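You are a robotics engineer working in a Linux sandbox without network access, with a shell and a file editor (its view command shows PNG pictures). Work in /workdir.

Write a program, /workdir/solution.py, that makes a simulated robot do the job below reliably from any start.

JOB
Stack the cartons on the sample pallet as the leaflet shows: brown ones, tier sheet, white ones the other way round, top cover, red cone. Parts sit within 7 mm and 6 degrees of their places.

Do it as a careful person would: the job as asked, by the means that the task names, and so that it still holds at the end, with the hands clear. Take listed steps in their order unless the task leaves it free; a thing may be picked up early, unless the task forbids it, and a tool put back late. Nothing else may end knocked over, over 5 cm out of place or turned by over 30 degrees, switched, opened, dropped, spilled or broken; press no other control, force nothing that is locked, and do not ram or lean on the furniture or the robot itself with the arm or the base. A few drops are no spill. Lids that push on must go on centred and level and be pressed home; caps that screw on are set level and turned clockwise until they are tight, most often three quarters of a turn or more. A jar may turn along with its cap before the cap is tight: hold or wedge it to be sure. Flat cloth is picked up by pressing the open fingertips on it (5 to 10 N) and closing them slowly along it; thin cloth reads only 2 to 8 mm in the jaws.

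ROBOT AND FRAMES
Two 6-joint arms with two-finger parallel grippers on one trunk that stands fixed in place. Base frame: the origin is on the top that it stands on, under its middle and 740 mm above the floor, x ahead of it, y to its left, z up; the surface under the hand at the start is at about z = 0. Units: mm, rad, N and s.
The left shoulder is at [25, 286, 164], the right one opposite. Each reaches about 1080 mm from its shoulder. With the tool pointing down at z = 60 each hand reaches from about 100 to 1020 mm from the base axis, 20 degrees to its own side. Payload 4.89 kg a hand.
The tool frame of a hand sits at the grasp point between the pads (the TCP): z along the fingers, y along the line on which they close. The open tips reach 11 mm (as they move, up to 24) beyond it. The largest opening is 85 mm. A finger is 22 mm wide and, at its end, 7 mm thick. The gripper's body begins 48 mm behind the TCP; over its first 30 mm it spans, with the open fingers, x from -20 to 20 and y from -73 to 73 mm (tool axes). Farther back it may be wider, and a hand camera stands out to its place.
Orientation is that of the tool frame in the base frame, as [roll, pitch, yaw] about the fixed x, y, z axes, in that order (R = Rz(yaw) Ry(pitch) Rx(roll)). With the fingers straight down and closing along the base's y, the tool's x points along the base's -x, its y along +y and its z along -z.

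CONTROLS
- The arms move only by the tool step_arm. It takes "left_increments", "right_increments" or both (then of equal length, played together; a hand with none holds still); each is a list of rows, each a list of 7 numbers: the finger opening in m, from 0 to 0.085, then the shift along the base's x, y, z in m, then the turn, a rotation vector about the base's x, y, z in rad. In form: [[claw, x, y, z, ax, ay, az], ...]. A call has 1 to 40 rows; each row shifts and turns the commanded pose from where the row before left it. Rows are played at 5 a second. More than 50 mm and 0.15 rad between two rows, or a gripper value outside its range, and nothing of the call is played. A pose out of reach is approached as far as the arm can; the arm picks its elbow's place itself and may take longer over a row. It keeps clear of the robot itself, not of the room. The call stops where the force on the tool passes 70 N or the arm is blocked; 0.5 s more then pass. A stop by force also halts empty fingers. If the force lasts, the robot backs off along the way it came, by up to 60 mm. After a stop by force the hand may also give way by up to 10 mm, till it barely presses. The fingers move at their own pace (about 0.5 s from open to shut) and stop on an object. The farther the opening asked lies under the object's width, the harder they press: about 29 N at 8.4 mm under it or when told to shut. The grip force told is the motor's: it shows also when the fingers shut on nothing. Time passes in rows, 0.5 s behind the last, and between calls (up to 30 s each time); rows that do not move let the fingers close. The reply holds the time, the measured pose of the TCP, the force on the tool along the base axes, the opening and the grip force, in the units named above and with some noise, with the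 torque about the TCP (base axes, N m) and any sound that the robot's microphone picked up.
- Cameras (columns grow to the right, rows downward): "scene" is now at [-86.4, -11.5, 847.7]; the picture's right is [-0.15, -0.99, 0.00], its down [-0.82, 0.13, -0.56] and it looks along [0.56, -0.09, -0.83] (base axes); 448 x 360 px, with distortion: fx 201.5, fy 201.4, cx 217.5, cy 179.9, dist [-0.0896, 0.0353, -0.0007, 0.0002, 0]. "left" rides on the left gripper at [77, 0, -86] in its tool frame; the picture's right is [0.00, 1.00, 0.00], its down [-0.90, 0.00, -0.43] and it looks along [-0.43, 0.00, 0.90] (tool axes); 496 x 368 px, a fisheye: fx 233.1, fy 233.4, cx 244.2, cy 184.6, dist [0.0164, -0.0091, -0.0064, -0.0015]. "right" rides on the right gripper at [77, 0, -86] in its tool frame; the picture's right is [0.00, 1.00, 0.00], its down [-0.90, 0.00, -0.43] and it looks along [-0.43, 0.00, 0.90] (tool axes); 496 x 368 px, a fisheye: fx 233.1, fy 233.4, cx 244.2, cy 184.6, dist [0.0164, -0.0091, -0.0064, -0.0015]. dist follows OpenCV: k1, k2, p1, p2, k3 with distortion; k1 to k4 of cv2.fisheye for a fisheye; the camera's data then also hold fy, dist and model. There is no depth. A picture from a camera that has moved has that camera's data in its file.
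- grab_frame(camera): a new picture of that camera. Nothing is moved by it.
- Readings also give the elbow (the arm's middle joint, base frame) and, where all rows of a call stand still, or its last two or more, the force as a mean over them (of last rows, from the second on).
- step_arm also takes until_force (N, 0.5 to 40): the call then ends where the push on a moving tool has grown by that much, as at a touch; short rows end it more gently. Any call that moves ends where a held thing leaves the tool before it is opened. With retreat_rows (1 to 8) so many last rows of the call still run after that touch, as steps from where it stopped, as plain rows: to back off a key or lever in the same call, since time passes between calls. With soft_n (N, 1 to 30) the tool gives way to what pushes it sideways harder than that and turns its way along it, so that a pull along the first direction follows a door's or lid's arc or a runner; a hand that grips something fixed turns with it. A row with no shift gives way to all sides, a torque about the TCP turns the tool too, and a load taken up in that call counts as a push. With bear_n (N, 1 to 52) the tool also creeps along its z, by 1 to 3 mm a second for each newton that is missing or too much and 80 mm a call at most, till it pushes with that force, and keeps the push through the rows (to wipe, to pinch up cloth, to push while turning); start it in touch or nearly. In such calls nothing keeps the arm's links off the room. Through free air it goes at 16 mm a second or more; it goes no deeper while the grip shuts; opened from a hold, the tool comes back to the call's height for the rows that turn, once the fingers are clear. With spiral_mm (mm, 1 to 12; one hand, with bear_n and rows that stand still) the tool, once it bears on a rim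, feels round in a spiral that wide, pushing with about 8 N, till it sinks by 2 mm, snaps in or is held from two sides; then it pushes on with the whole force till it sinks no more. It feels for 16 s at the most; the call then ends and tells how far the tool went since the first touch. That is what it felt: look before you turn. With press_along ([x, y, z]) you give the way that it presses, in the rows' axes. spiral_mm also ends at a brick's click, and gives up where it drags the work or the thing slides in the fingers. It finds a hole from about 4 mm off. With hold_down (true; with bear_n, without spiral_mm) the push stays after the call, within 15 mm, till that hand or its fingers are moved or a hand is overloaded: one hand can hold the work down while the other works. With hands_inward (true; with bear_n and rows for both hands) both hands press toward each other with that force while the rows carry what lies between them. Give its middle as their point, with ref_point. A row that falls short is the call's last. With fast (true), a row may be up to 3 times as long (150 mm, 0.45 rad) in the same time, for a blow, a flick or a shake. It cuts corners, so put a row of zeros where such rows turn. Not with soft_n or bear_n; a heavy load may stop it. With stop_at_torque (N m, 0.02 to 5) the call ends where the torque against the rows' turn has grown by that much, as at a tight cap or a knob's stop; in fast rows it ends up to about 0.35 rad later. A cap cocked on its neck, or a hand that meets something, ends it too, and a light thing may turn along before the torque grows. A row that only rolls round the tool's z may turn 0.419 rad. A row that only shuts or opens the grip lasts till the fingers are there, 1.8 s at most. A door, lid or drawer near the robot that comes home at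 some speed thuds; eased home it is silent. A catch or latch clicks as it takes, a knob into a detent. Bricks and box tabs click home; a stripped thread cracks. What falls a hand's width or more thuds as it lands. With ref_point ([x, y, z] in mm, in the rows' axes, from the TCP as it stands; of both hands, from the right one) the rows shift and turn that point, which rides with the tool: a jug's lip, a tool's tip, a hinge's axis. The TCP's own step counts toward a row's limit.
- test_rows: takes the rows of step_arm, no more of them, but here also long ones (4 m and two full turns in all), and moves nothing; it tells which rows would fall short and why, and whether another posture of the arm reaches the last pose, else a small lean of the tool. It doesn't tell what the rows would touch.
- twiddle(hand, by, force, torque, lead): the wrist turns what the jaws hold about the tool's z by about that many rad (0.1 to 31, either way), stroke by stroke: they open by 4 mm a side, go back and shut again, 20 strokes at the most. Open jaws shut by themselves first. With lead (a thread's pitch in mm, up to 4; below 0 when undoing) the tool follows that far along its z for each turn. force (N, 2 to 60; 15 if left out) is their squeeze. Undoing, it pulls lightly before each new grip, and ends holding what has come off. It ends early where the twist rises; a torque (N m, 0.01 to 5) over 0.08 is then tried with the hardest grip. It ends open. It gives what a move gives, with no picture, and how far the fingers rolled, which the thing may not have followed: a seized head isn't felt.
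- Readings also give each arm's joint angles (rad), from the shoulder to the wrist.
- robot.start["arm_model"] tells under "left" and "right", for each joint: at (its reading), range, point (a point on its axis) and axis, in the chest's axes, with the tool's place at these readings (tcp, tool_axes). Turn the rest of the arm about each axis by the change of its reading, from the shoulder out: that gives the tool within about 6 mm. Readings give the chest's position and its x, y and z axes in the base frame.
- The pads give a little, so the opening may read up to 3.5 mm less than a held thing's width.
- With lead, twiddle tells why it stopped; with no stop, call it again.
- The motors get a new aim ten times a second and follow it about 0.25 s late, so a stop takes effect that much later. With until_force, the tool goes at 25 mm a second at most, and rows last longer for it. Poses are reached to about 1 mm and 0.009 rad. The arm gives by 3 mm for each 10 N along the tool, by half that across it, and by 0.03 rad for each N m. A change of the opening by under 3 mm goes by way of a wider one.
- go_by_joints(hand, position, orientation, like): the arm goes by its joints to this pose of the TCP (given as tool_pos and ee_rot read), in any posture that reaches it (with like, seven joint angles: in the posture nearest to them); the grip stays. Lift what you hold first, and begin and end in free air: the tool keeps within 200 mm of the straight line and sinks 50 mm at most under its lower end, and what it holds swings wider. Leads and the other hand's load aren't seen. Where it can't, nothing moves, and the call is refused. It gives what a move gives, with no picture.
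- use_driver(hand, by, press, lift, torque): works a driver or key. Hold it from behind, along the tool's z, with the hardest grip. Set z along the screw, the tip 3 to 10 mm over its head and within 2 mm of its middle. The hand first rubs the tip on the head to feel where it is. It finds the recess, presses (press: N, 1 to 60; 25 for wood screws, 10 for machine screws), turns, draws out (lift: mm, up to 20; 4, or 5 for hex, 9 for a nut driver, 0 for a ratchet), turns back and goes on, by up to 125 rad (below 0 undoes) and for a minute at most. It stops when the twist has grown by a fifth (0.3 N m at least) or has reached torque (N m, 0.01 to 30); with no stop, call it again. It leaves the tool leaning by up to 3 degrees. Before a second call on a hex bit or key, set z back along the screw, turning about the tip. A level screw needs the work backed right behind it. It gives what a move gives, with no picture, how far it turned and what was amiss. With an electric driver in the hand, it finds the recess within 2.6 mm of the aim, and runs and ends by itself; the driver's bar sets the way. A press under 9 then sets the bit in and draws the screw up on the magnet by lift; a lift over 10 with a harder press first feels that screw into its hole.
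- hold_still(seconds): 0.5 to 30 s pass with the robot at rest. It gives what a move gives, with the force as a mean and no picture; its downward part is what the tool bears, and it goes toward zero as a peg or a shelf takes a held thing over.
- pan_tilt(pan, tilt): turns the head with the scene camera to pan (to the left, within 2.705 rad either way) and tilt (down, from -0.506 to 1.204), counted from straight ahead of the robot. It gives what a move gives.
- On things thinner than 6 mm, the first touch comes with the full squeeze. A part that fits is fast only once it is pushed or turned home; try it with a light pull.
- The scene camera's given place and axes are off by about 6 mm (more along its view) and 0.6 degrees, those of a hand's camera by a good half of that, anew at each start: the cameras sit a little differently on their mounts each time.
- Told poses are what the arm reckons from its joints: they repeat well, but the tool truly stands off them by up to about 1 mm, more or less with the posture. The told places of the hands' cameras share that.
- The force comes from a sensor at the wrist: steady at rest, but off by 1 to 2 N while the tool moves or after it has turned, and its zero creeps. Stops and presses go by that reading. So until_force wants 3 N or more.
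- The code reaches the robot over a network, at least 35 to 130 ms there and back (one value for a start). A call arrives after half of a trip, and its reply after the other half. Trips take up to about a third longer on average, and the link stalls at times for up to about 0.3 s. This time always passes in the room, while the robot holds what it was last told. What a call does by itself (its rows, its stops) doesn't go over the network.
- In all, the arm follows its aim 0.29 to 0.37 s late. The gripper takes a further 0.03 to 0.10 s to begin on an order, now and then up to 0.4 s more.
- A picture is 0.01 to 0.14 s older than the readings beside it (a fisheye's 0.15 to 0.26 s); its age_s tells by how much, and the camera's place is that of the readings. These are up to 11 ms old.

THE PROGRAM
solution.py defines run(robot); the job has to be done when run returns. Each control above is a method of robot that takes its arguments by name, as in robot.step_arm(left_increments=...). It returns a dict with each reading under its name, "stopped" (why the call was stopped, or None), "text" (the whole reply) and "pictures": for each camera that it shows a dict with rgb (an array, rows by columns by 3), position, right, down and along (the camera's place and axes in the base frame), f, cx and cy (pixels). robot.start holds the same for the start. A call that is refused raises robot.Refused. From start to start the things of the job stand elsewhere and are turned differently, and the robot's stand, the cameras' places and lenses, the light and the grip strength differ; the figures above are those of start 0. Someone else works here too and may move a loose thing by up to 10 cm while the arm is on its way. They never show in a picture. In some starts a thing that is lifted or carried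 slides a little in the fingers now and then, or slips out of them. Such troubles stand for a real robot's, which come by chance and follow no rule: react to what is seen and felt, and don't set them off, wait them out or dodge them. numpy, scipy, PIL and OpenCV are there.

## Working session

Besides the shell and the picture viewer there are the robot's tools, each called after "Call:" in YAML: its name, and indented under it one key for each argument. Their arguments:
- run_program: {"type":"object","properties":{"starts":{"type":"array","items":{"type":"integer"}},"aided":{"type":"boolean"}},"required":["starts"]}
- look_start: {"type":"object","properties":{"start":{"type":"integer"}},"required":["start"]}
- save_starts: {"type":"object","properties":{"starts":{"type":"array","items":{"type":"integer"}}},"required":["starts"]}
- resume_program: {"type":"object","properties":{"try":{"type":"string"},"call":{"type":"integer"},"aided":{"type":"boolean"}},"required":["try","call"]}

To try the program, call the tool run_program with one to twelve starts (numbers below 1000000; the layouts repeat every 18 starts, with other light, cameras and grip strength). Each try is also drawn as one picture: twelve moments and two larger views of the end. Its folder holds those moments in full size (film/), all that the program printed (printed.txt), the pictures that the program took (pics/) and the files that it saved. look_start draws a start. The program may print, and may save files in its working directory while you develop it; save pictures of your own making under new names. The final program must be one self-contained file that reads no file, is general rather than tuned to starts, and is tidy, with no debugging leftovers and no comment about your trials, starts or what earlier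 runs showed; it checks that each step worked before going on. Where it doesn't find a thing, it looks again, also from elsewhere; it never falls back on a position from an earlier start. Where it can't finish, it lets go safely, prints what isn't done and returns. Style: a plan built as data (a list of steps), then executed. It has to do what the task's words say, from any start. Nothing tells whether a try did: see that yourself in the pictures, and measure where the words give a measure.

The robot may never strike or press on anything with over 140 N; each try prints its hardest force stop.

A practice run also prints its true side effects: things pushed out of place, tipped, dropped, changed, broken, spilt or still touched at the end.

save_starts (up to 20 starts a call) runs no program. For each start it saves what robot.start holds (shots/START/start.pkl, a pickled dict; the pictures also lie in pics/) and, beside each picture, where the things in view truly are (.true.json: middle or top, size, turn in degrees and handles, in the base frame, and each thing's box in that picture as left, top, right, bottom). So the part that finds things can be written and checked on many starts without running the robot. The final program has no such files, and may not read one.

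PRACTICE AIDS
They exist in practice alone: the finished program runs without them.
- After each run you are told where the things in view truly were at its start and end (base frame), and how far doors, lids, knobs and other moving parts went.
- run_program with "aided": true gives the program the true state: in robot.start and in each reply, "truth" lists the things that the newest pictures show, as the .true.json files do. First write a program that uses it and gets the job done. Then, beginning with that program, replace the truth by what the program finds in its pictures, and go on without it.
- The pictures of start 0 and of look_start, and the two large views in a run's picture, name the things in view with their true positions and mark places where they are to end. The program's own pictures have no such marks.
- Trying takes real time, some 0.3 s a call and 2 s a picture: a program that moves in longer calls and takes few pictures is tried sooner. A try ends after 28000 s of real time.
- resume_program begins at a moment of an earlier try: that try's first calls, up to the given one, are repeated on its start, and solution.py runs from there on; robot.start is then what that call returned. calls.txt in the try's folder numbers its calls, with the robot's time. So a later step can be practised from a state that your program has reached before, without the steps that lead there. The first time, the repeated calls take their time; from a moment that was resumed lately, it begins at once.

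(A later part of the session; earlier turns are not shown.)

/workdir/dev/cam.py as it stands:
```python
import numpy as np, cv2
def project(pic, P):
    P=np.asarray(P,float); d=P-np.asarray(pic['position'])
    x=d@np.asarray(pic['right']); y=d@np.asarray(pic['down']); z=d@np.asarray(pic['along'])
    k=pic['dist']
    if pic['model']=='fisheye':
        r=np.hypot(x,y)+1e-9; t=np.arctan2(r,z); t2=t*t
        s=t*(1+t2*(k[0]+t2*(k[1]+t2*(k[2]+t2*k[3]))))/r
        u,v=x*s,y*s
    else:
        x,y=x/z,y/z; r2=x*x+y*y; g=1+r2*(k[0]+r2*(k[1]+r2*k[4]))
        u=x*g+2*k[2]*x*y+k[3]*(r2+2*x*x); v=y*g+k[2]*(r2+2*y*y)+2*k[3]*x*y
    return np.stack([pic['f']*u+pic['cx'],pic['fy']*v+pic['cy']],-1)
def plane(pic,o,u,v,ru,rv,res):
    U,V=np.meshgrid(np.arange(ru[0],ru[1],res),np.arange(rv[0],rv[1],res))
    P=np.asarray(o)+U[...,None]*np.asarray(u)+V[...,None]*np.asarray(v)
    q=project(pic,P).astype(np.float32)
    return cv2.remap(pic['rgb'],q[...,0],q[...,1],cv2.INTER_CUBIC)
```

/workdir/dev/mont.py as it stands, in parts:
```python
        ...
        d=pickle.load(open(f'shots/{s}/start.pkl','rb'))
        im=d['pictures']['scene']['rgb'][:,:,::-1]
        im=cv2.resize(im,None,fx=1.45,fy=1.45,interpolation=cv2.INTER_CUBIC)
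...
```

View /workdir/dev/t.png

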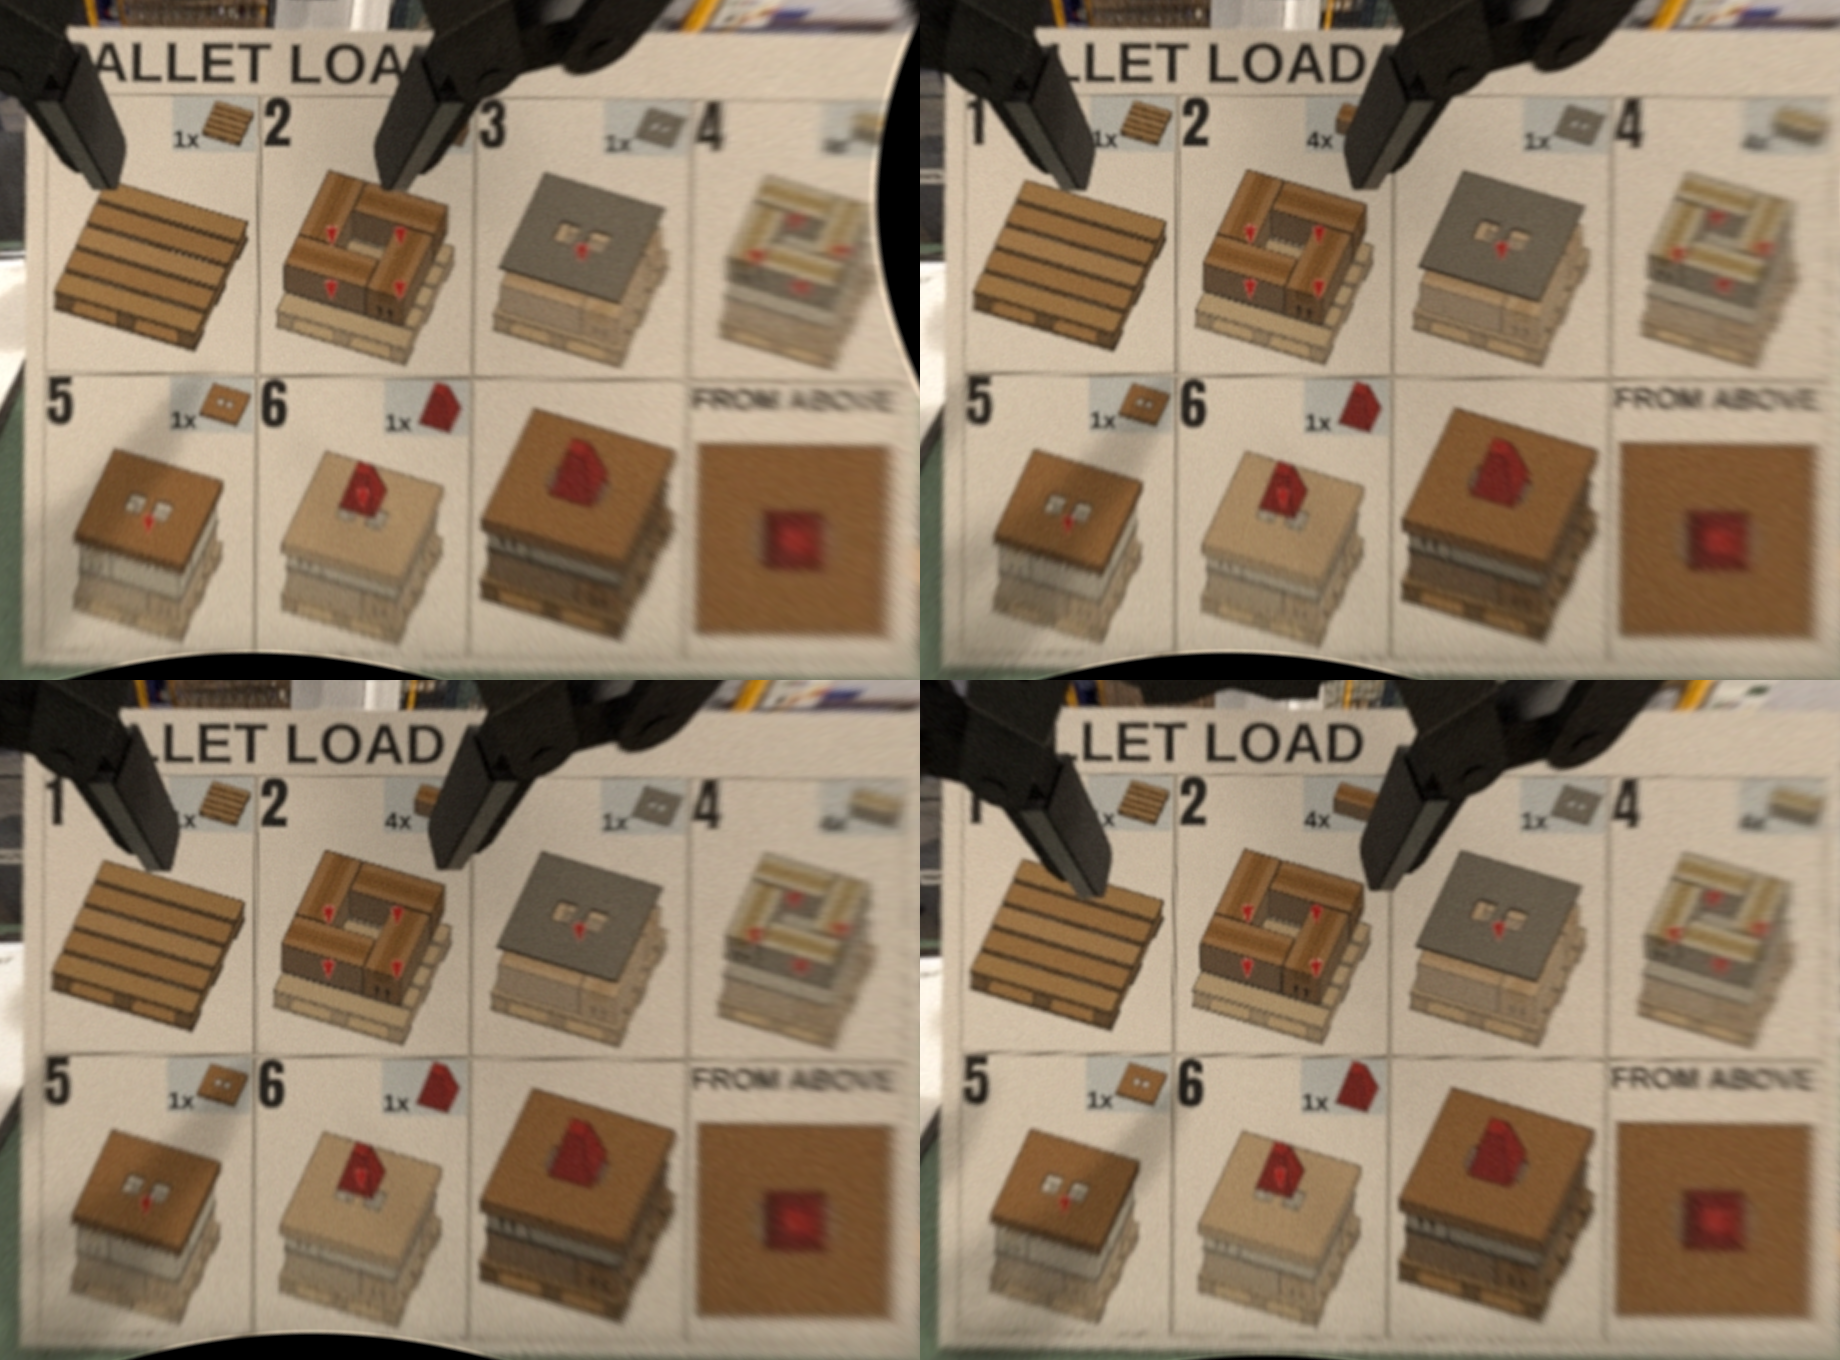

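```bash
cd /workdir; cat > dev/kin.py <<'E'
import numpy as np, pickle, json
from scipy.spatial.transform import Rotation as Rot
def down(yaw, pitch=0.0):
    R = Rot.from_euler('z', yaw).as_matrix() @ np.diag([1., -1., -1.])
    return R @ Rot.from_euler('y', pitch).as_matrix()
def rv(w):
    import cv2
    return cv2.Rodrigues(np.asarray(w,float))[0]
class Arm:
    def __init__(s,start,hand):
        m=start['arm_model'][hand]; C=np.array(start['chest position']); 
        s.at=np.array(m['at']); s.rng=np.array(m['range']); s.pt=np.array(m['point'])+C; s.ax=np.array(m['axis'])
        s.tcp=np.array(m['tcp'])+C; s.R=np.array(m['tool_axes']).T
    def fk(s,q):
        R=np.eye(3); t=np.zeros(3); P=[];A=[]
        for i in range(7):
            p=R@s.pt[i]+t; a=R@s.ax[i]; P.append(p);A.append(a)
            Q=rv(a*(q[i]-s.at[i])); R=Q@R; t=Q@(t-p)+p
        return R@s.tcp+t,R@s.R,np.array(P),np.array(A)
    def ik(s,p,R,q=None):
        q=np.array(s.at if q is None else q,float)
        for _ in range(60):
            p0,R0,P,A=s.fk(q)
            e=np.r_[(p-p0)/300,Rot.from_matrix(R@R0.T).as_rotvec()]
            if np.linalg.norm(e)<1e-3: return q
            J=np.vstack([np.cross(A,p0-P).T/300,A.T])
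            d=J.T@np.linalg.solve(J@J.T+1e-3*np.eye(6),e)
            q+=d*min(1,0.4/np.abs(d).max())
        return None
def truth(s):
    T={}
    for c in ['scene','left','right']:
        for t in json.load(open(f'/workdir/shots/{s}/pics/000_{c}.true.json'))['things']:
            T[(t['name'],tuple(t['centre']))]=t
    return list(T.values())
if __name__=='__main__':
  for s in range(18):
    d=pickle.load(open(f'shots/{s}/start.pkl','rb')); T=truth(s)
    L=[t for t in T if t['name']=='leaflet']
    if not L: print(s,'no leaflet',len(T)); continue
    L=L[0]; a=np.radians(L['yaw']-90); n=np.array([np.cos(a),np.sin(a),0]); sd=np.array([-n[1],n[0],0])
    top=np.array(L['centre'])-44*n; top[2]=264
    E=top+np.linspace(-210,210,85)[:,None]*sd
    out=[]
    for t in T:
        if t['name']=='leaflet': continue
        cl=[]
        for h in('left','right'):
            A=Arm(d,h); p=np.array(t['centre']); p[2]=t['foot_top_z'][1]-(10 if 'carton' in t['name'] else -10)
            q=A.ik(p,down(np.pi))
            if q is None: cl.append(-99); continue
            _,_,P,X=A.fk(q); el=P[3]+X[1]*((P[1]-P[3])@X[1])
            U=P[1]+np.linspace(0,1,86)[:,None]*(el-P[1])
            cl.append(round(np.linalg.norm(U[:,None]-E[None],axis=2).min()))
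        if max(cl)<90: out.append((t['name'][:6],t['centre'][:2],cl))
    print(s,len(T),L['centre'],L['yaw'],out)
E
python3 dev/kin.py
```

```text
0 13 [252.0, -318.0, 133.0] 94.0 [('pourer', [632.0, -372.0], [-99, 75]), ('seal c', [645.0, -499.0], [-99, 49]), ('seal c', [648.0, -663.0], [-99, 21]), ('small ', [465.0, -435.0], [-99, 85])]
1 13 [228.0, -238.0, 133.0] 88.0 [('pourer', [667.0, -325.0], [-99, 53]), ('pourer', [636.0, -405.0], [-99, 46]), ('seal c', [592.0, -565.0], [-99, 19]), ('small ', [465.0, -385.0], [60, 77])]
2 13 [222.0, -122.0, 133.0] 102.0 [('pourer', [660.0, -304.0], [-99, 83]), ('pourer', [647.0, -414.0], [-99, 71]), ('seal c', [508.0, -577.0], [-99, 59]), ('seal c', [626.0, -610.0], [-99, 43])]
3 13 [243.0, -233.0, 133.0] 89.0 [('pourer', [637.0, -376.0], [-99, 66]), ('seal c', [664.0, -500.0], [-99, 37]), ('seal c', [602.0, -647.0], [-99, 17])]
4 13 [191.0, -35.0, 133.0] 95.0 [('pourer', [687.0, -218.0], [26, 54]), ('pourer', [681.0, -49.0], [70, 58]), ('pourer', [666.0, -409.0], [-99, 54]), ('seal c', [499.0, -620.0], [-99, 82]), ('seal c', [627.0, -544.0], [-99, 67]), ('small ', [465.0, -385.0], [14, 73])]
5 13 [211.0, -92.0, 133.0] 87.0 [('pourer', [675.0, -309.0], [-99, 31]), ('pourer', [669.0, -397.0], [-99, 18]), ('pourer', [691.0, -166.0], [64, 44]), ('seal c', [671.0, -486.0], [-99, 7]), ('seal c', [573.0, -595.0], [-99, 26]), ('small ', [465.0, -385.0], [34, 51])]
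6 13 [247.0, -252.0, 133.0] 86.0 [('pourer', [669.0, -325.0], [-99, 69]), ('seal c', [517.0, -582.0], [-99, 37]), ('seal c', [654.0, -547.0], [-99, 30])]
7 13 [175.0, -81.0, 133.0] 96.0 [('pourer', [459.0, -594.0], [-99, 33]), ('pourer', [659.0, -379.0], [-99, 20]), ('seal c', [640.0, -500.0], [-99, 13]), ('seal c', [615.0, -658.0], [-99, 47]), ('small ', [465.0, -385.0], [1, 47])]
8 no leaflet 12
9 no leaflet 12
10 13 [256.0, -164.0, 133.0] 88.0 [('pourer', [675.0, -290.0], [-99, 79]), ('pourer', [657.0, -482.0], [-99, 50]), ('seal c', [641.0, -675.0], [-99, 16]), ('seal c', [511.0, -617.0], [-99, 38]), ('small ', [465.0, -435.0], [-99, 86])]
11 13 [181.0, -96.0, 133.0] 96.0 [('pourer', [554.0, -690.0], [-99, 41]), ('pourer', [657.0, -205.0], [81, 48]), ('pourer', [434.0, -593.0], [-99, 17]), ('seal c', [608.0, -474.0], [-99, 15]), ('seal c', [671.0, -711.0], [-99, 48]), ('small ', [465.0, -435.0], [-99, 37])]
12 13 [191.0, -144.0, 133.0] 89.0 [('pourer', [689.0, -231.0], [87, 28]), ('pourer', [666.0, -361.0], [-99, 14]), ('seal c', [643.0, -467.0], [-99, 2]), ('seal c', [473.0, -551.0], [-99, 8]), ('small ', [465.0, -385.0], [22, 39])]
13 13 [193.0, -82.0, 133.0] 84.0 [('pourer', [691.0, -267.0], [-99, 9]), ('pourer', [454.0, -552.0], [-99, 38]), ('seal c', [645.0, -467.0], [-99, 23]), ('seal c', [631.0, -606.0], [-99, 55]), ('small ', [465.0, -385.0], [28, 23])]
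14 13 [199.0, -164.0, 133.0] 91.0 [('pourer', [637.0, -296.0], [-99, 43]), ('pourer', [628.0, -649.0], [-99, 22]), ('seal c', [629.0, -419.0], [-99, 22]), ('seal c', [512.0, -595.0], [-99, 5]), ('small ', [465.0, -385.0], [27, 52])]
15 13 [248.0, -91.0, 133.0] 88.0 [('pourer', [681.0, -271.0], [-99, 70]), ('pourer', [660.0, -402.0], [-99, 55]), ('seal c', [662.0, -613.0], [-99, 35]), ('seal c', [410.0, -625.0], [-99, 46])]
16 13 [195.0, -140.0, 133.0] 88.0 [('pourer', [619.0, -319.0], [-99, 33]), ('pourer', [662.0, -388.0], [-99, 12]), ('seal c', [699.0, -491.0], [-99, 14]), ('seal c', [475.0, -546.0], [-99, 5]), ('small ', [465.0, -385.0], [25, 41])]
17 13 [238.0, -53.0, 133.0] 91.0 [('pourer', [655.0, -330.0], [-99, 73]), ('pourer', [469.0, -611.0], [-99, 73]), ('seal c', [652.0, -503.0], [-99, 61]), ('seal c', [682.0, -601.0], [-99, 66])]
```

```bash
cd /workdir; cat > solution.py <<'E'
import numpy as np, pickle
from scipy.spatial.transform import Rotation as Rot

def down(yaw, pitch=0.0):
    R = Rot.from_euler('z', yaw).as_matrix() @ np.diag([1., -1., -1.])
    return R @ Rot.from_euler('y', pitch).as_matrix()

def run(robot):
    st = dict(robot.start)
    def move(hand, p, R, op=85, step=40):
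        p0 = np.array(st[hand+'_tool_pos']); R0 = Rot.from_euler('xyz', st[hand+'_ee_rot'])
        d = np.array(p)-p0; w = (Rot.from_matrix(R)*R0.inv()).as_rotvec()
        n = int(max(1, np.ceil(np.linalg.norm(d)/step), np.ceil(np.linalg.norm(w)/0.14)))
        r = robot.step_arm(**{hand+'_increments': [[op/1000, *(d/n/1000), *(w/n)]]*n})
        st.update(r)
        print(p, r['stopped'], r[hand+'_tool_pos'], r[hand+'_joint angles'], r[hand+'_contact_force'], [l for l in r['text'].split('\n') if not l.startswith(('left_','right_','chest','head','clock','right joints'))])
        return r
    pics=[]
    for p in [[400,-260,350],[450,-300,350],[480,-350,350],[500,-400,350],[530,-430,300],[560,-450,250],[600,-460,200],[643,-467,150],[643,-467,100]]:
        move('right', p, down(np.pi), step=10)
        r = robot.grab_frame(camera='scene')
        print([t for t in r['truth'] if t['name']=='leaflet'])
E
```

```text
(no output)
```

Call:
run_program:
  starts: [12]
  aided: true

```text
start 12: the program ran to its end; ended at 19 s after 18 calls; force stops 0; side effects: load leaflet is still touched; picture: runs/004_start12/film.png
truly, at the start (base frame, mm): pourer carton middle [689.0, -231.0, 28.0], turned -170.0 degrees; pourer carton middle [677.0, -121.0, 28.0], turned 81.0 degrees; pourer carton middle [666.0, -361.0, 28.0], turned -92.0 degrees; pourer carton middle [669.0, 96.0, 28.0], turned 173.0 degrees; seal carton middle [644.0, 215.0, 28.0], turned -172.0 degrees; seal carton middle [643.0, -467.0, 28.0], turned 171.0 degrees; seal carton middle [678.0, -7.0, 28.0], turned -15.0 degrees; seal carton middle [473.0, -551.0, 28.0], turned 21.0 degrees; small tier sheet middle [465.0, -385.0, 20.0], turned 90.0 degrees; top cover middle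 [398.0, 262.0, 12.0], turned 41.0 degrees; warning cone middle [646.0, 318.0, 35.0], turned 10.0 degrees; leaflet middle [191.0, -144.0, 133.0], turned 89.0 degrees; sample pallet middle [520.0, -150.0, 18.0], turned 90.0 degrees
truly, at the end (base frame, mm): pourer carton middle [689.0, -231.0, 28.0], turned -170.0 degrees; pourer carton middle [677.0, -121.0, 28.0], turned 81.0 degrees; pourer carton middle [666.0, -361.0, 28.0], turned -92.0 degrees; pourer carton middle [669.0, 96.0, 28.0], turned 173.0 degrees; seal carton middle [644.0, 215.0, 28.0], turned -172.0 degrees; seal carton middle [643.0, -467.0, 28.0], turned 171.0 degrees; seal carton middle [678.0, -7.0, 28.0], turned -15.0 degrees; seal carton middle [473.0, -551.0, 28.0], turned 21.0 degrees; small tier sheet middle [465.0, -385.0, 20.0], turned 90.0 degrees; top cover middle [398.0, 262.0, 12.0], turned 41.0 degrees; warning cone middle [646.0, 318.0, 35.0], turned 10.0 degrees; sample pallet middle [520.0, -150.0, 18.0], turned 90.0 degrees
[400, -260, 350] None [399.8, -259.9, 350.4] [0.075, -0.335, 0.0, 1.836, 1.501, 1.569, 0.073] [-0.5, 0.2, 0.2] []
[{'name': 'leaflet', 'centre': [191.0, -144.0, 133.0], 'size': [420.0, 193.0, 265.0], 'yaw': 89.0, 'tilt': 0, 'foot_top_z': [0.0, 265.0]}]
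[450, -300, 350] None [450.5, -299.6, 349.0] [-0.037, -0.251, 0.0, 1.782, 1.531, 1.569, -0.037] [-0.6, 0.2, 0.4] []
[{'name': 'leaflet', 'centre': [192.0, -144.0, 133.0], 'size': [420.0, 193.0, 265.0], 'yaw': 89.0, 'tilt': 0, 'foot_top_z': [0.0, 265.0]}]
[480, -350, 350] None [479.7, -349.8, 351.1] [-0.155, -0.208, 0.0, 1.745, 1.536, 1.569, -0.155] [-0.4, 0.4, 0.1] []
[{'name': 'leaflet', 'centre': [203.0, -146.0, 133.0], 'size': [420.0, 193.0, 265.0], 'yaw': 92.0, 'tilt': 0, 'foot_top_z': [0.0, 265.0]}]
[500, -400, 350] None [500.3, -400.4, 349.9] [-0.262, -0.169, 0.0, 1.717, 1.548, 1.576, -0.262] [-0.3, 0.0, 0.4] []
[]
[530, -430, 300] None [529.5, -429.9, 299.6] [-0.312, -0.093, 0.0, 1.78, 1.688, 1.567, -0.312] [-0.4, 0.6, 0.3] []
[]
[560, -450, 250] None [560.3, -450.2, 250.1] [-0.332, 0.007, 0.0, 1.813, 1.82, 1.567, -0.333] [-0.1, 0.2, 0.3] []
[]
[600, -460, 200] None [600.6, -459.5, 200.3] [-0.321, 0.143, 0.0, 1.799, 1.943, 1.576, -0.321] [-0.2, 0.3, 0.4] []
[]
[643, -467, 150] None [643.2, -466.9, 149.2] [-0.309, 0.29, 0.0, 1.758, 2.046, 1.576, -0.311] [-0.5, 0.3, 0.0] []
[]
[643, -467, 100] None [643.1, -467.5, 100.5] [-0.314, 0.349, 0.0, 1.819, 2.168, 1.567, -0.316] [-0.3, 0.3, 0.3] []
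[]
```

View /workdir/runs/004_start12/film.png

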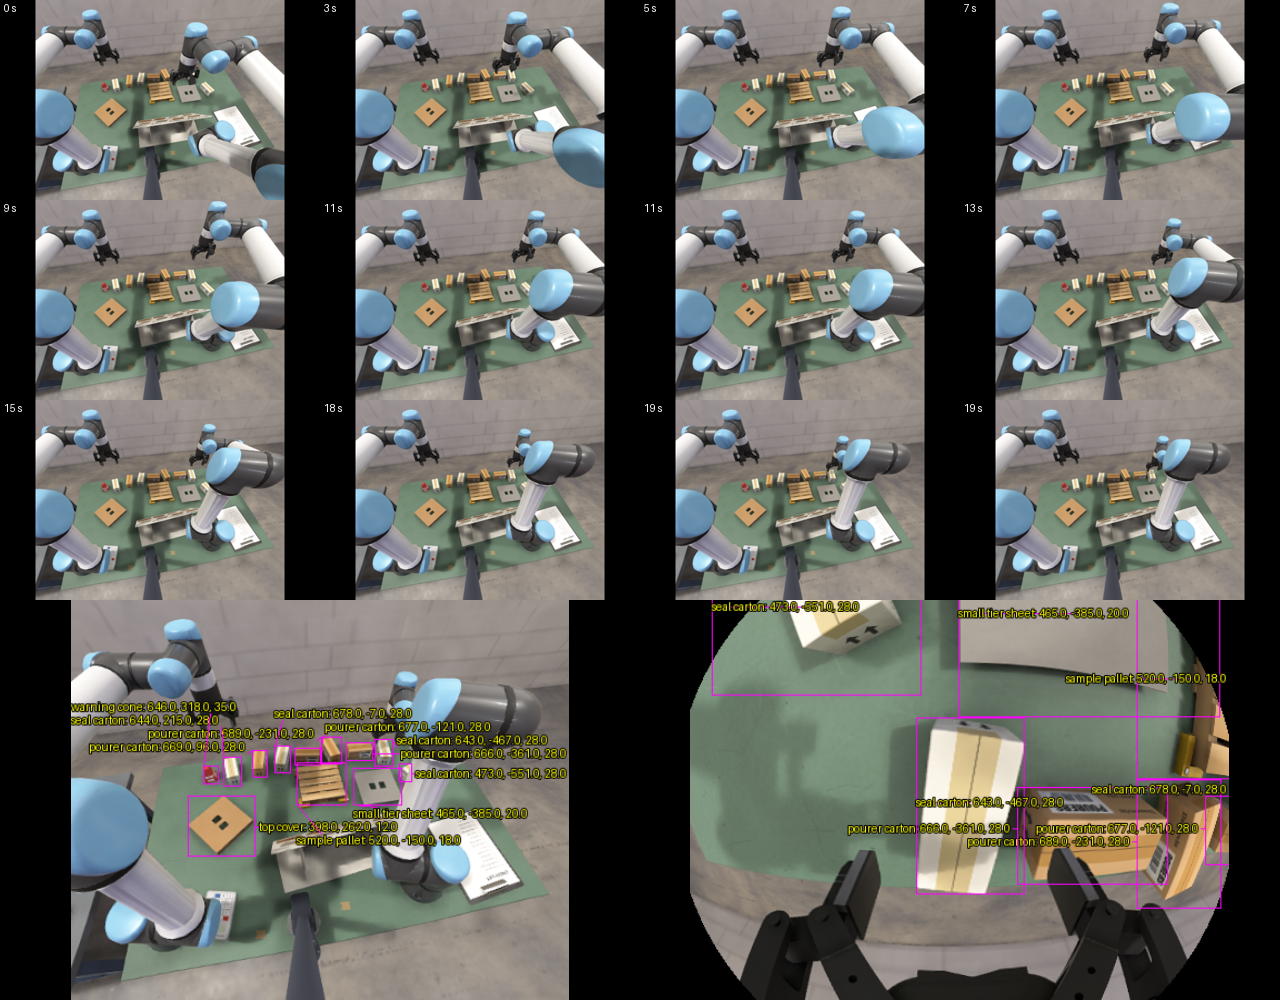

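```bash
cd /workdir; cat > dev/top.py <<'E'
import pickle,cv2,numpy as np,sys
sys.path.insert(0,'dev')
from cam import *
from kin import *
ims=[]
for s in [0,4,8,9,11,13]:
    d=pickle.load(open(f'shots/{s}/start.pkl','rb'))
    res=2.2
    im=plane(d['pictures']['scene'],[800,600,0],[0,-1,0],[-1,0,0],(0,1500),(0,920),res)[:,:,::-1].copy()
    f=lambda p:(int((600-p[1])/res),int((800-p[0])/res))
    for x in range(0,800,100): cv2.putText(im,str(x),f((x,600)),0,0.35,(0,0,255)); cv2.line(im,f((x,600)),f((x,580)),(0,0,255))
    for y in range(-800,600,100): cv2.putText(im,str(y),f((770,y)),0,0.35,(0,0,255)); cv2.line(im,f((800,y)),f((780,y)),(0,0,255))
    for x in range(0,800,100):
        for y in range(-800,600,100): cv2.circle(im,f((x,y)),1,(0,0,255))
    for t in truth(s):
        a=np.radians(t['yaw']);u=np.array([np.cos(a),np.sin(a)]);v=np.array([-u[1],u[0]])
        P=[f(np.array(t['centre'][:2])+i*u*t['size'][0]/2+j*v*t['size'][1]/2) for i,j in[(1,1),(1,-1),(-1,-1),(-1,1)]]
        cv2.polylines(im,[np.array(P)],True,(255,0,255))
    ims.append(im)
cv2.imwrite('dev/t.png',np.vstack([np.hstack(ims[i:i+2]) for i in (0,2,4)]))
E
python3 dev/top.py
```

```text
(no output)
```

View /workdir/dev/t.png

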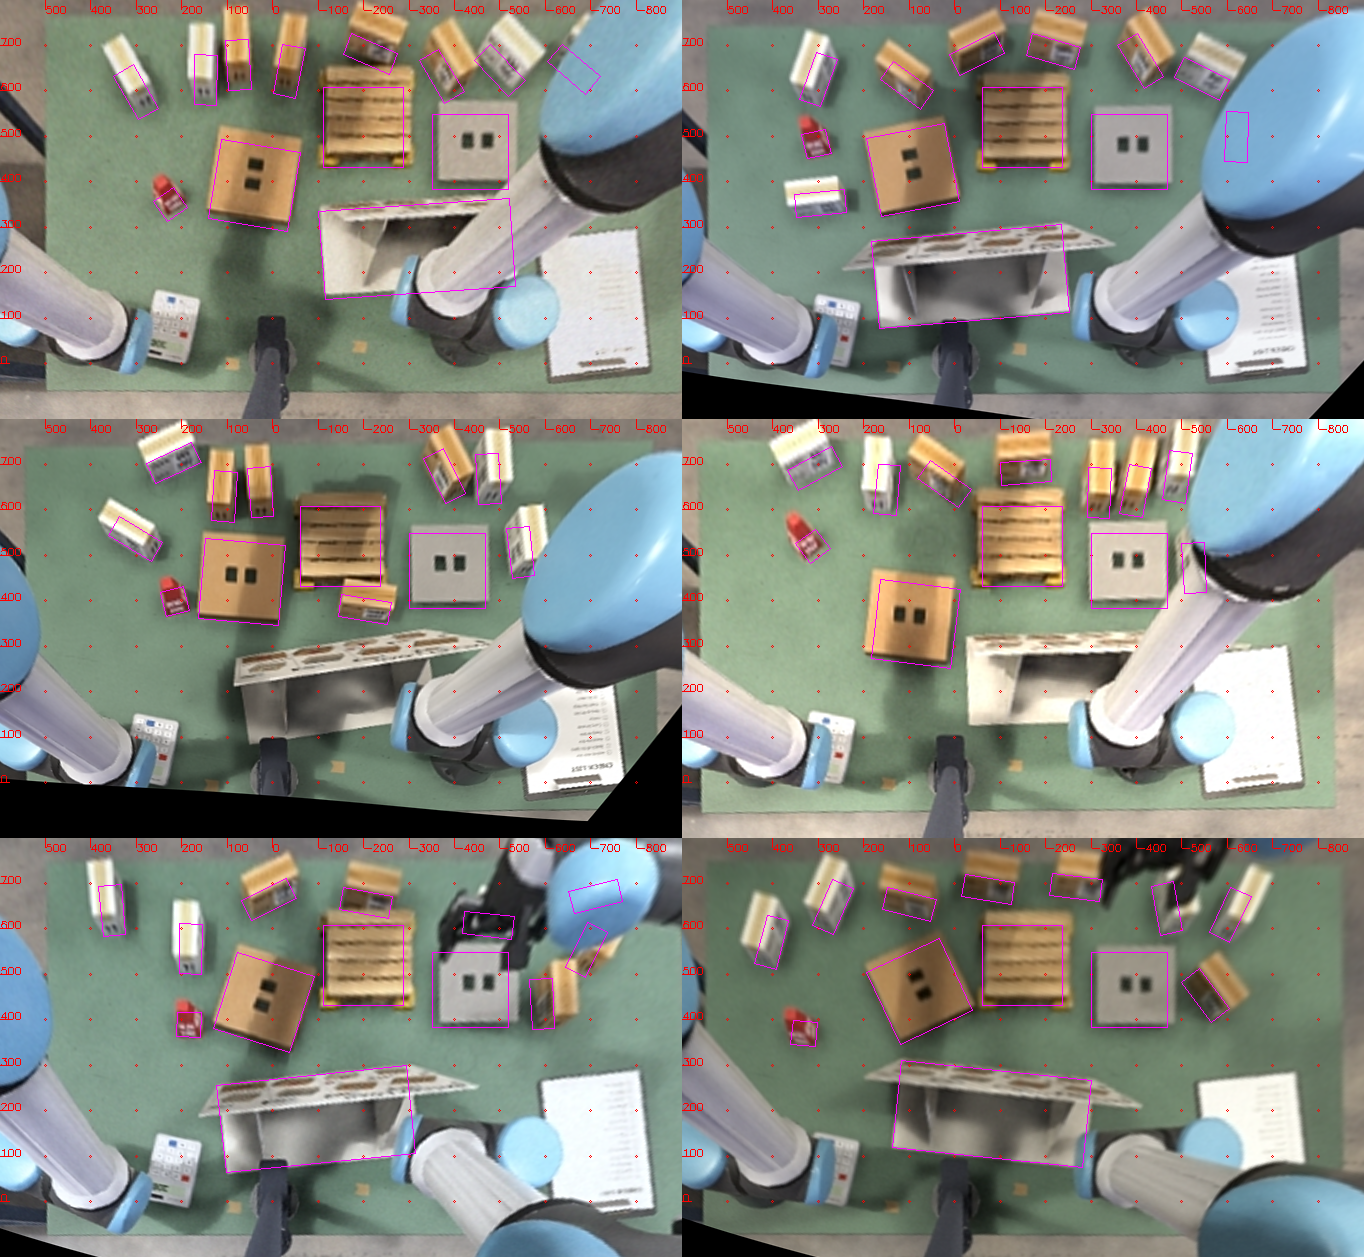

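```bash
cd /workdir; cat > dev/park.py <<'E'
import sys; sys.path.insert(0,'dev')
from kin import *
import cv2
def spheres(A,q):
    _,_,P,X=A.fk(q); el=P[3]+X[1]*((P[1]-P[3])@X[1]); lat=(P[1]-P[0]); lat/=np.linalg.norm(lat)
    S=[np.r_[P[1]+t*(el-P[1]),50] for t in np.linspace(0,1,22)]+[np.r_[P[1]+lat*t,60] for t in(-100,-60,-20,0,20)]
    S+=[np.r_[P[3]+t*(P[4]-P[3]),42] for t in np.linspace(0,1,8)]+[np.r_[el+t*(P[3]-el),60] for t in (0,.5,1)]
    return np.array(S)
poly=np.array([[-96,0],[96,0],[-44,265],[-48,265.]])
def dist(S,L):
    a=L[2]; n=np.array([np.cos(a),np.sin(a)]); sd=np.array([-n[1],n[0]])
    d=S[...,:2]-L[:2]; q=np.stack([d@n,S[...,2]],-1); w=np.maximum(np.abs(d@sd)-210,0)
    best=1e9; ins=True
    for i in range(4):
        A,B=poly[i],poly[(i+1)%4]; e=B-A; t=np.clip((q-A)@e/(e@e),0,1)
        best=np.minimum(best,np.linalg.norm(q-A-t[...,None]*e,axis=-1)); ins=ins&((q-A)@np.array([-e[1],e[0]])>0)
    return (np.hypot(np.where(ins,0,best),w)-S[...,3]).min(-1)
def rect(c,a,h):
    u=np.array([np.cos(a),np.sin(a)]);v=np.array([-u[1],u[0]]); return np.array([np.array(c[:2])+i*u*h[0]+j*v*h[1] for i,j in[(1,1),(1,-1),(-1,-1),(-1,1)]])
def gap(A,B):
    g=-1e9
    for P in(A,B):
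        for e in(P[1]-P[0],P[2]-P[1]):
            e=e/np.linalg.norm(e);a=A@e;b=B@e; g=max(g,a.min()-b.max(),b.min()-a.max())
    return g
for s in range(18):
    d=pickle.load(open(f'shots/{s}/start.pkl','rb')); T=truth(s)
    L=[t for t in T if t['name']=='leaflet']
    L=L[0] if L else {8:{'centre':[205,-135],'yaw':99},9:{'centre':[222,-240],'yaw':91}}[s]
    T=[t for t in T if t['name']!='leaflet']
    pal=[t for t in T if 'pallet' in t['name']][0]; py=pal['centre'][1]
    obs=[rect(t['centre'],np.radians(t['yaw']),np.array(t['size'])/2+(10 if t is pal else 0)) for t in T]+[rect([0,0],0,[55,55]),rect([75,py+415],0,[78,55])]
    arms={h:Arm(d,h) for h in('left','right')}
    def SS(h,p):
        q=arms[h].ik(np.array(p,float),down(np.pi)); 
        return spheres(arms[h],q) if q is not None else np.tile([200,0,0,500.],(38,1))
    parts=[t for t in T if t is not pal]
    pick=np.array([[SS(h,[*t['centre'][:2],t['foot_top_z'][1]-(10 if 'carton' in t['name'] else -10)]) for h in arms] for t in parts])
    pl=np.array([[SS(h,[520+a,py+b,80]) for a,b in[(57,15),(-57,-15),(15,-57),(-15,57)]] for h in arms])
    res=[]
    for x in range(150,300,10):
      for y in range(-100,101,10):
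        for a in np.radians([-15,-10,-5,0,5,10,15]):
            Lp=np.array([x,y,a])
            c=np.minimum(dist(pick,Lp),dist(pl,Lp).min(1)).max(1).min()
            if c<-15: continue
            R=rect(Lp,a,[96,210]); g=min(gap(R,o) for o in obs)
            res.append((round(min(c,g)),round(c),round(g),x,y,round(np.degrees(a))))
    res.sort(reverse=True)
    r0=[r for r in res if r[-1]==0]
    Lp=np.array([*res[0][3:5],np.radians(res[0][5])])
    print(s,L['centre'][:2],L['yaw']-90,res[0],r0[0],dist(pl,Lp).round().tolist())
E
time python3 dev/park.py
```

```text
0 [252.0, -318.0] 4.0 (-10, -10, -6, 200, -40, 15) (-25, -12, -25, 220, -30, 0) [[26.0, 52.0, 9.0, 61.0], [81.0, 90.0, 74.0, 109.0]]
1 [228.0, -238.0] -2.0 (6, 7, 6, 190, -10, 15) (0, 2, 0, 190, 0, 0) [[16.0, 44.0, 7.0, 45.0], [84.0, 105.0, 87.0, 111.0]]
2 [222.0, -122.0] 12.0 (32, 32, 35, 240, -20, 15) (14, 14, 20, 260, -20, 0) [[40.0, 78.0, 36.0, 78.0], [126.0, 130.0, 132.0, 145.0]]
3 [243.0, -233.0] -1.0 (0, 4, 0, 180, -10, 15) (-3, -3, 0, 170, 0, 0) [[14.0, 39.0, 5.0, 42.0], [75.0, 96.0, 78.0, 102.0]]
4 [191.0, -35.0] 5.0 (22, 26, 22, 230, -10, 15) (3, 3, 7, 220, -10, 0) [[30.0, 67.0, 26.0, 66.0], [119.0, 141.0, 125.0, 148.0]]
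5 [211.0, -92.0] -3.0 (25, 27, 25, 230, -20, 15) (10, 13, 10, 240, -10, 0) [[36.0, 72.0, 30.0, 72.0], [117.0, 136.0, 123.0, 145.0]]
6 [247.0, -252.0] -4.0 (23, 24, 23, 230, -20, 15) (0, 9, 0, 210, 0, 0) [[36.0, 72.0, 30.0, 72.0], [117.0, 136.0, 123.0, 145.0]]
7 [175.0, -81.0] 6.0 (19, 20, 19, 220, -10, 15) (0, 8, 0, 210, 0, 0) [[25.0, 60.0, 20.0, 60.0], [110.0, 134.0, 116.0, 138.0]]
8 [205, -135] 9 (11, 26, 11, 210, 10, -15) (10, 13, 10, 240, -10, 0) [[79.0, 124.0, 79.0, 120.0], [53.0, 59.0, 45.0, 68.0]]
9 [222, -240] 1 (-5, -5, -5, 160, 0, 0) (-5, -5, -5, 160, 0, 0) [[6.0, 43.0, 6.0, 39.0], [29.0, 36.0, 19.0, 48.0]]
10 [256.0, -164.0] -2.0 (18, 19, 18, 290, -100, 5) (3, 3, 23, 290, -100, 0) [[96.0, 145.0, 82.0, 152.0], [126.0, 93.0, 124.0, 122.0]]
11 [181.0, -96.0] 6.0 (3, 7, 3, 210, -10, -15) (-9, 37, -9, 240, 20, 0) [[68.0, 115.0, 60.0, 115.0], [32.0, 29.0, 18.0, 46.0]]
12 [191.0, -144.0] -1.0 (32, 32, 35, 240, -20, 15) (8, 11, 8, 290, -80, 0) [[40.0, 78.0, 36.0, 78.0], [126.0, 130.0, 132.0, 145.0]]
13 [193.0, -82.0] -6.0 (31, 31, 35, 240, -20, 15) (9, 12, 9, 240, -10, 0) [[40.0, 78.0, 36.0, 78.0], [126.0, 130.0, 132.0, 145.0]]
14 [199.0, -164.0] 1.0 (31, 31, 35, 240, -20, 15) (10, 14, 10, 240, -10, 0) [[40.0, 78.0, 36.0, 78.0], [126.0, 130.0, 132.0, 145.0]]
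15 [248.0, -91.0] -2.0 (32, 32, 35, 240, -20, 15) (16, 16, 20, 260, -20, 0) [[40.0, 78.0, 36.0, 78.0], [126.0, 130.0, 132.0, 145.0]]
16 [195.0, -140.0] -2.0 (33, 33, 35, 240, -20, 15) (10, 12, 10, 230, -10, 0) [[41.0, 78.0, 36.0, 78.0], [126.0, 130.0, 132.0, 145.0]]
17 [238.0, -53.0] 1.0 (31, 31, 31, 260, -20, 10) (21, 53, 21, 270, 20, 0) [[59.0, 101.0, 58.0, 99.0], [127.0, 129.0, 135.0, 144.0]]
real	0m28.105s
user	0m28.230s
sys	0m0.052s
```

```bash
cd /workdir; cat > dev/head.py <<'E'
import numpy as np, pickle
from scipy.spatial.transform import Rotation as Rot

def down(yaw, pitch=0.0):
    R = Rot.from_euler('z', np.radians(yaw)).as_matrix() @ np.diag([1., -1., -1.])
    return R @ Rot.from_euler('y', np.radians(pitch)).as_matrix()

class Dev:
    def __init__(s, robot):
        s.robot=robot; s.st=dict(robot.start); s.pics=[]; s.op={'left':85,'right':85}
        s.T=robot.start.get('truth',[])
    def rows(s, hand, p, R, step=40):
        p0 = np.array(s.st[hand+'_tool_pos']); R0 = Rot.from_euler('xyz', s.st[hand+'_ee_rot'])
        d = np.array(p)-p0; w = (Rot.from_matrix(R)*R0.inv()).as_rotvec()
        n = int(min(40,max(1, np.ceil(np.linalg.norm(d)/step), np.ceil(np.linalg.norm(w)/0.14))))
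        return [[s.op[hand]/1000, *(d/n/1000), *(w/n)]]*n
    def say(s,hand,r,tag=''):
        s.st.update(r)
        print(tag, r['clock'], r['stopped'], r[hand+'_tool_pos'], 'q',r[hand+'_joint angles'], 'F',r[hand+'_contact_force'], r[hand+'_torque'], 'op',r[hand+'_opening'],r[hand+'_gripper_force'], [l for l in r['text'].split('\n') if not l.startswith(('left_','right_','chest','head','clock','right joints','left joints'))])
    def move(s, hand, p, R, op=None, step=40, quiet=False, **kw):
        if op is not None: s.op[hand]=op
        r = s.robot.step_arm(**{hand+'_increments': s.rows(hand,p,R,step)}, **kw)
        if quiet and not r['stopped'] and 'reach' not in r['text']: s.st.update(r)
        else: s.say(hand,r,str(np.round(p)))
        return r
    def grip(s,hand,op,n=2):
        s.op[hand]=op
        r = s.robot.step_arm(**{hand+'_increments': [[op/1000,0,0,0,0,0,0]]*n}); s.say(hand,r,'grip'); return r
    def pic(s,cam,tag=''):
        s.robot.hold_still(seconds=0.5)
        r=s.robot.grab_frame(camera=cam); p=r['pictures'][cam]; p['truth']=r.get('truth'); p['cam']=cam; p['tag']=tag
        p['st']={k:v for k,v in r.items() if k not in('pictures','truth','text')}
        s.pics.append(p); return p
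    def save(s,name='pics.pkl'):
        pickle.dump(s.pics,open(name,'wb'))
def lookat(c,t,xhint):
    # tool pose whose camera is at c and looks at t
    a=np.array(t,float)-c; a/=np.linalg.norm(a); up=np.array(xhint,float); up-=a*(a@up); up/=np.linalg.norm(up)
    x=-0.4318*a+0.902*up; z=0.902*a+0.4318*up; x/=np.linalg.norm(x); z/=np.linalg.norm(z); R=np.stack([x,np.cross(z,x),z],1)
    return np.array(c)-R@[77,0,-86],R
E
cat dev/head.py > solution.py; cat >> solution.py <<'E'
def run(robot):
    D=Dev(robot)
    L=[t for t in D.T if t['name']=='leaflet'][0]
    c = np.array(L['centre']); a = np.radians(L['yaw']-90)
    n = np.array([np.cos(a), np.sin(a), 0]); s = np.array([-np.sin(a), np.cos(a), 0])
    D.move('left',[420,200,330],down(100))
    for cp,tg in [(c+n*250+s*100+[0,0,300],c+n*50),(c+n*30+s*380+[0,0,250],c+s*200),(c-n*30+s*330+[0,0,300],c+s*200-n*30)]:
        D.move('left',*lookat(cp,tg,[0.3,1,0])); D.pic('left')
    D.move('left',[400,200,400],down(100))
    D.pic('scene')
    D.save()
E
```

```text
(no output)
```

Call:
run_program:
  starts: [12]
  aided: true

```text
start 12: the program ran to its end; ended at 15 s after 13 calls; force stops 0; side effects: none; picture: runs/005_start12/film.png
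truly, at the start (base frame, mm): pourer carton middle [689.0, -231.0, 28.0], turned -170.0 degrees; pourer carton middle [677.0, -121.0, 28.0], turned 81.0 degrees; pourer carton middle [666.0, -361.0, 28.0], turned -92.0 degrees; pourer carton middle [669.0, 96.0, 28.0], turned 173.0 degrees; seal carton middle [644.0, 215.0, 28.0], turned -172.0 degrees; seal carton middle [643.0, -467.0, 28.0], turned 171.0 degrees; seal carton middle [678.0, -7.0, 28.0], turned -15.0 degrees; seal carton middle [473.0, -551.0, 28.0], turned 21.0 degrees; small tier sheet middle [465.0, -385.0, 20.0], turned 90.0 degrees; top cover middle [398.0, 262.0, 12.0], turned 41.0 degrees; warning cone middle [646.0, 318.0, 35.0], turned 10.0 degrees; leaflet middle [191.0, -144.0, 133.0], turned 89.0 degrees; sample pallet middle [520.0, -150.0, 18.0], turned 90.0 degrees
truly, at the end (base frame, mm): pourer carton middle [689.0, -231.0, 28.0], turned -170.0 degrees; pourer carton middle [677.0, -121.0, 28.0], turned 81.0 degrees; pourer carton middle [666.0, -361.0, 28.0], turned -92.0 degrees; pourer carton middle [669.0, 96.0, 28.0], turned 173.0 degrees; seal carton middle [644.0, 215.0, 28.0], turned -172.0 degrees; seal carton middle [643.0, -467.0, 28.0], turned 171.0 degrees; seal carton middle [678.0, -7.0, 28.0], turned -15.0 degrees; seal carton middle [473.0, -551.0, 28.0], turned 21.0 degrees; small tier sheet middle [465.0, -385.0, 20.0], turned 90.0 degrees; top cover middle [398.0, 262.0, 12.0], turned 41.0 degrees; warning cone middle [646.0, 318.0, 35.0], turned 10.0 degrees; leaflet middle [191.0, -144.0, 133.0], turned 89.0 degrees; sample pallet middle [520.0, -150.0, 18.0], turned 90.0 degrees
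[420 200 330] 2.7 None [420.2, 200.5, 329.6] q [0.222, -0.222, 0.0, 1.812, 1.593, 1.567, -1.171] F [2.2, -0.6, -1.1] [0.17, 0.31, -0.02] op 85.2 0.1 []
[ 380. -107.  356.] 5.0 None [379.6, -107.6, 355.2] q [0.738, 0.572, 0.0, 0.761, 0.859, 1.398, -1.176] F [1.5, -0.2, 0.2] [0.1, 0.16, 0.01] op 85.2 0.0 []
[207. 147. 312.] 8.5 None [207.7, 146.4, 311.2] q [0.48, -0.656, 0.0, 2.135, 1.592, 1.401, -1.381] F [2.6, -0.4, -1.7] [0.1, 0.34, -0.11] op 85.2 0.1 []
[156. 114. 344.] 10.8 None [155.8, 114.4, 344.5] q [0.929, -0.496, 0.0, 1.962, 1.527, 1.686, -0.935] F [2.7, -0.3, -1.7] [0.16, 0.34, 0.0] op 85.2 0.0 []
[400 200 400] 14.1 None [400.0, 200.1, 400.2] q [0.236, -0.243, 0.0, 1.642, 1.391, 1.571, -1.157] F [2.2, -0.3, -1.3] [0.11, 0.27, -0.03] op 85.2 0.0 []
```

```bash
cd /workdir; cat > dev/show.py <<'E'
import pickle,cv2,numpy as np,sys
P=pickle.load(open(sys.argv[1],'rb')); sc=float(sys.argv[2]); nc=int(sys.argv[3])
idx=[int(a) for a in sys.argv[4:]] or range(len(P))
ims=[]
for i in idx:
    im=cv2.resize(P[i]['rgb'][:,:,::-1],(int(496*sc),int(368*sc)),interpolation=cv2.INTER_CUBIC); cv2.putText(im,f"{i} {P[i].get('tag','')}",(3,16),0,0.55,(0,255,255),1); ims.append(im)
while len(ims)%nc: ims.append(ims[0]*0)
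cv2.imwrite('dev/t.png',np.vstack([np.hstack(ims[i:i+nc]) for i in range(0,len(ims),nc)]))
E
python3 dev/show.py runs/005_start12/pics.pkl 1.5 2
```

```text
(no output)
```

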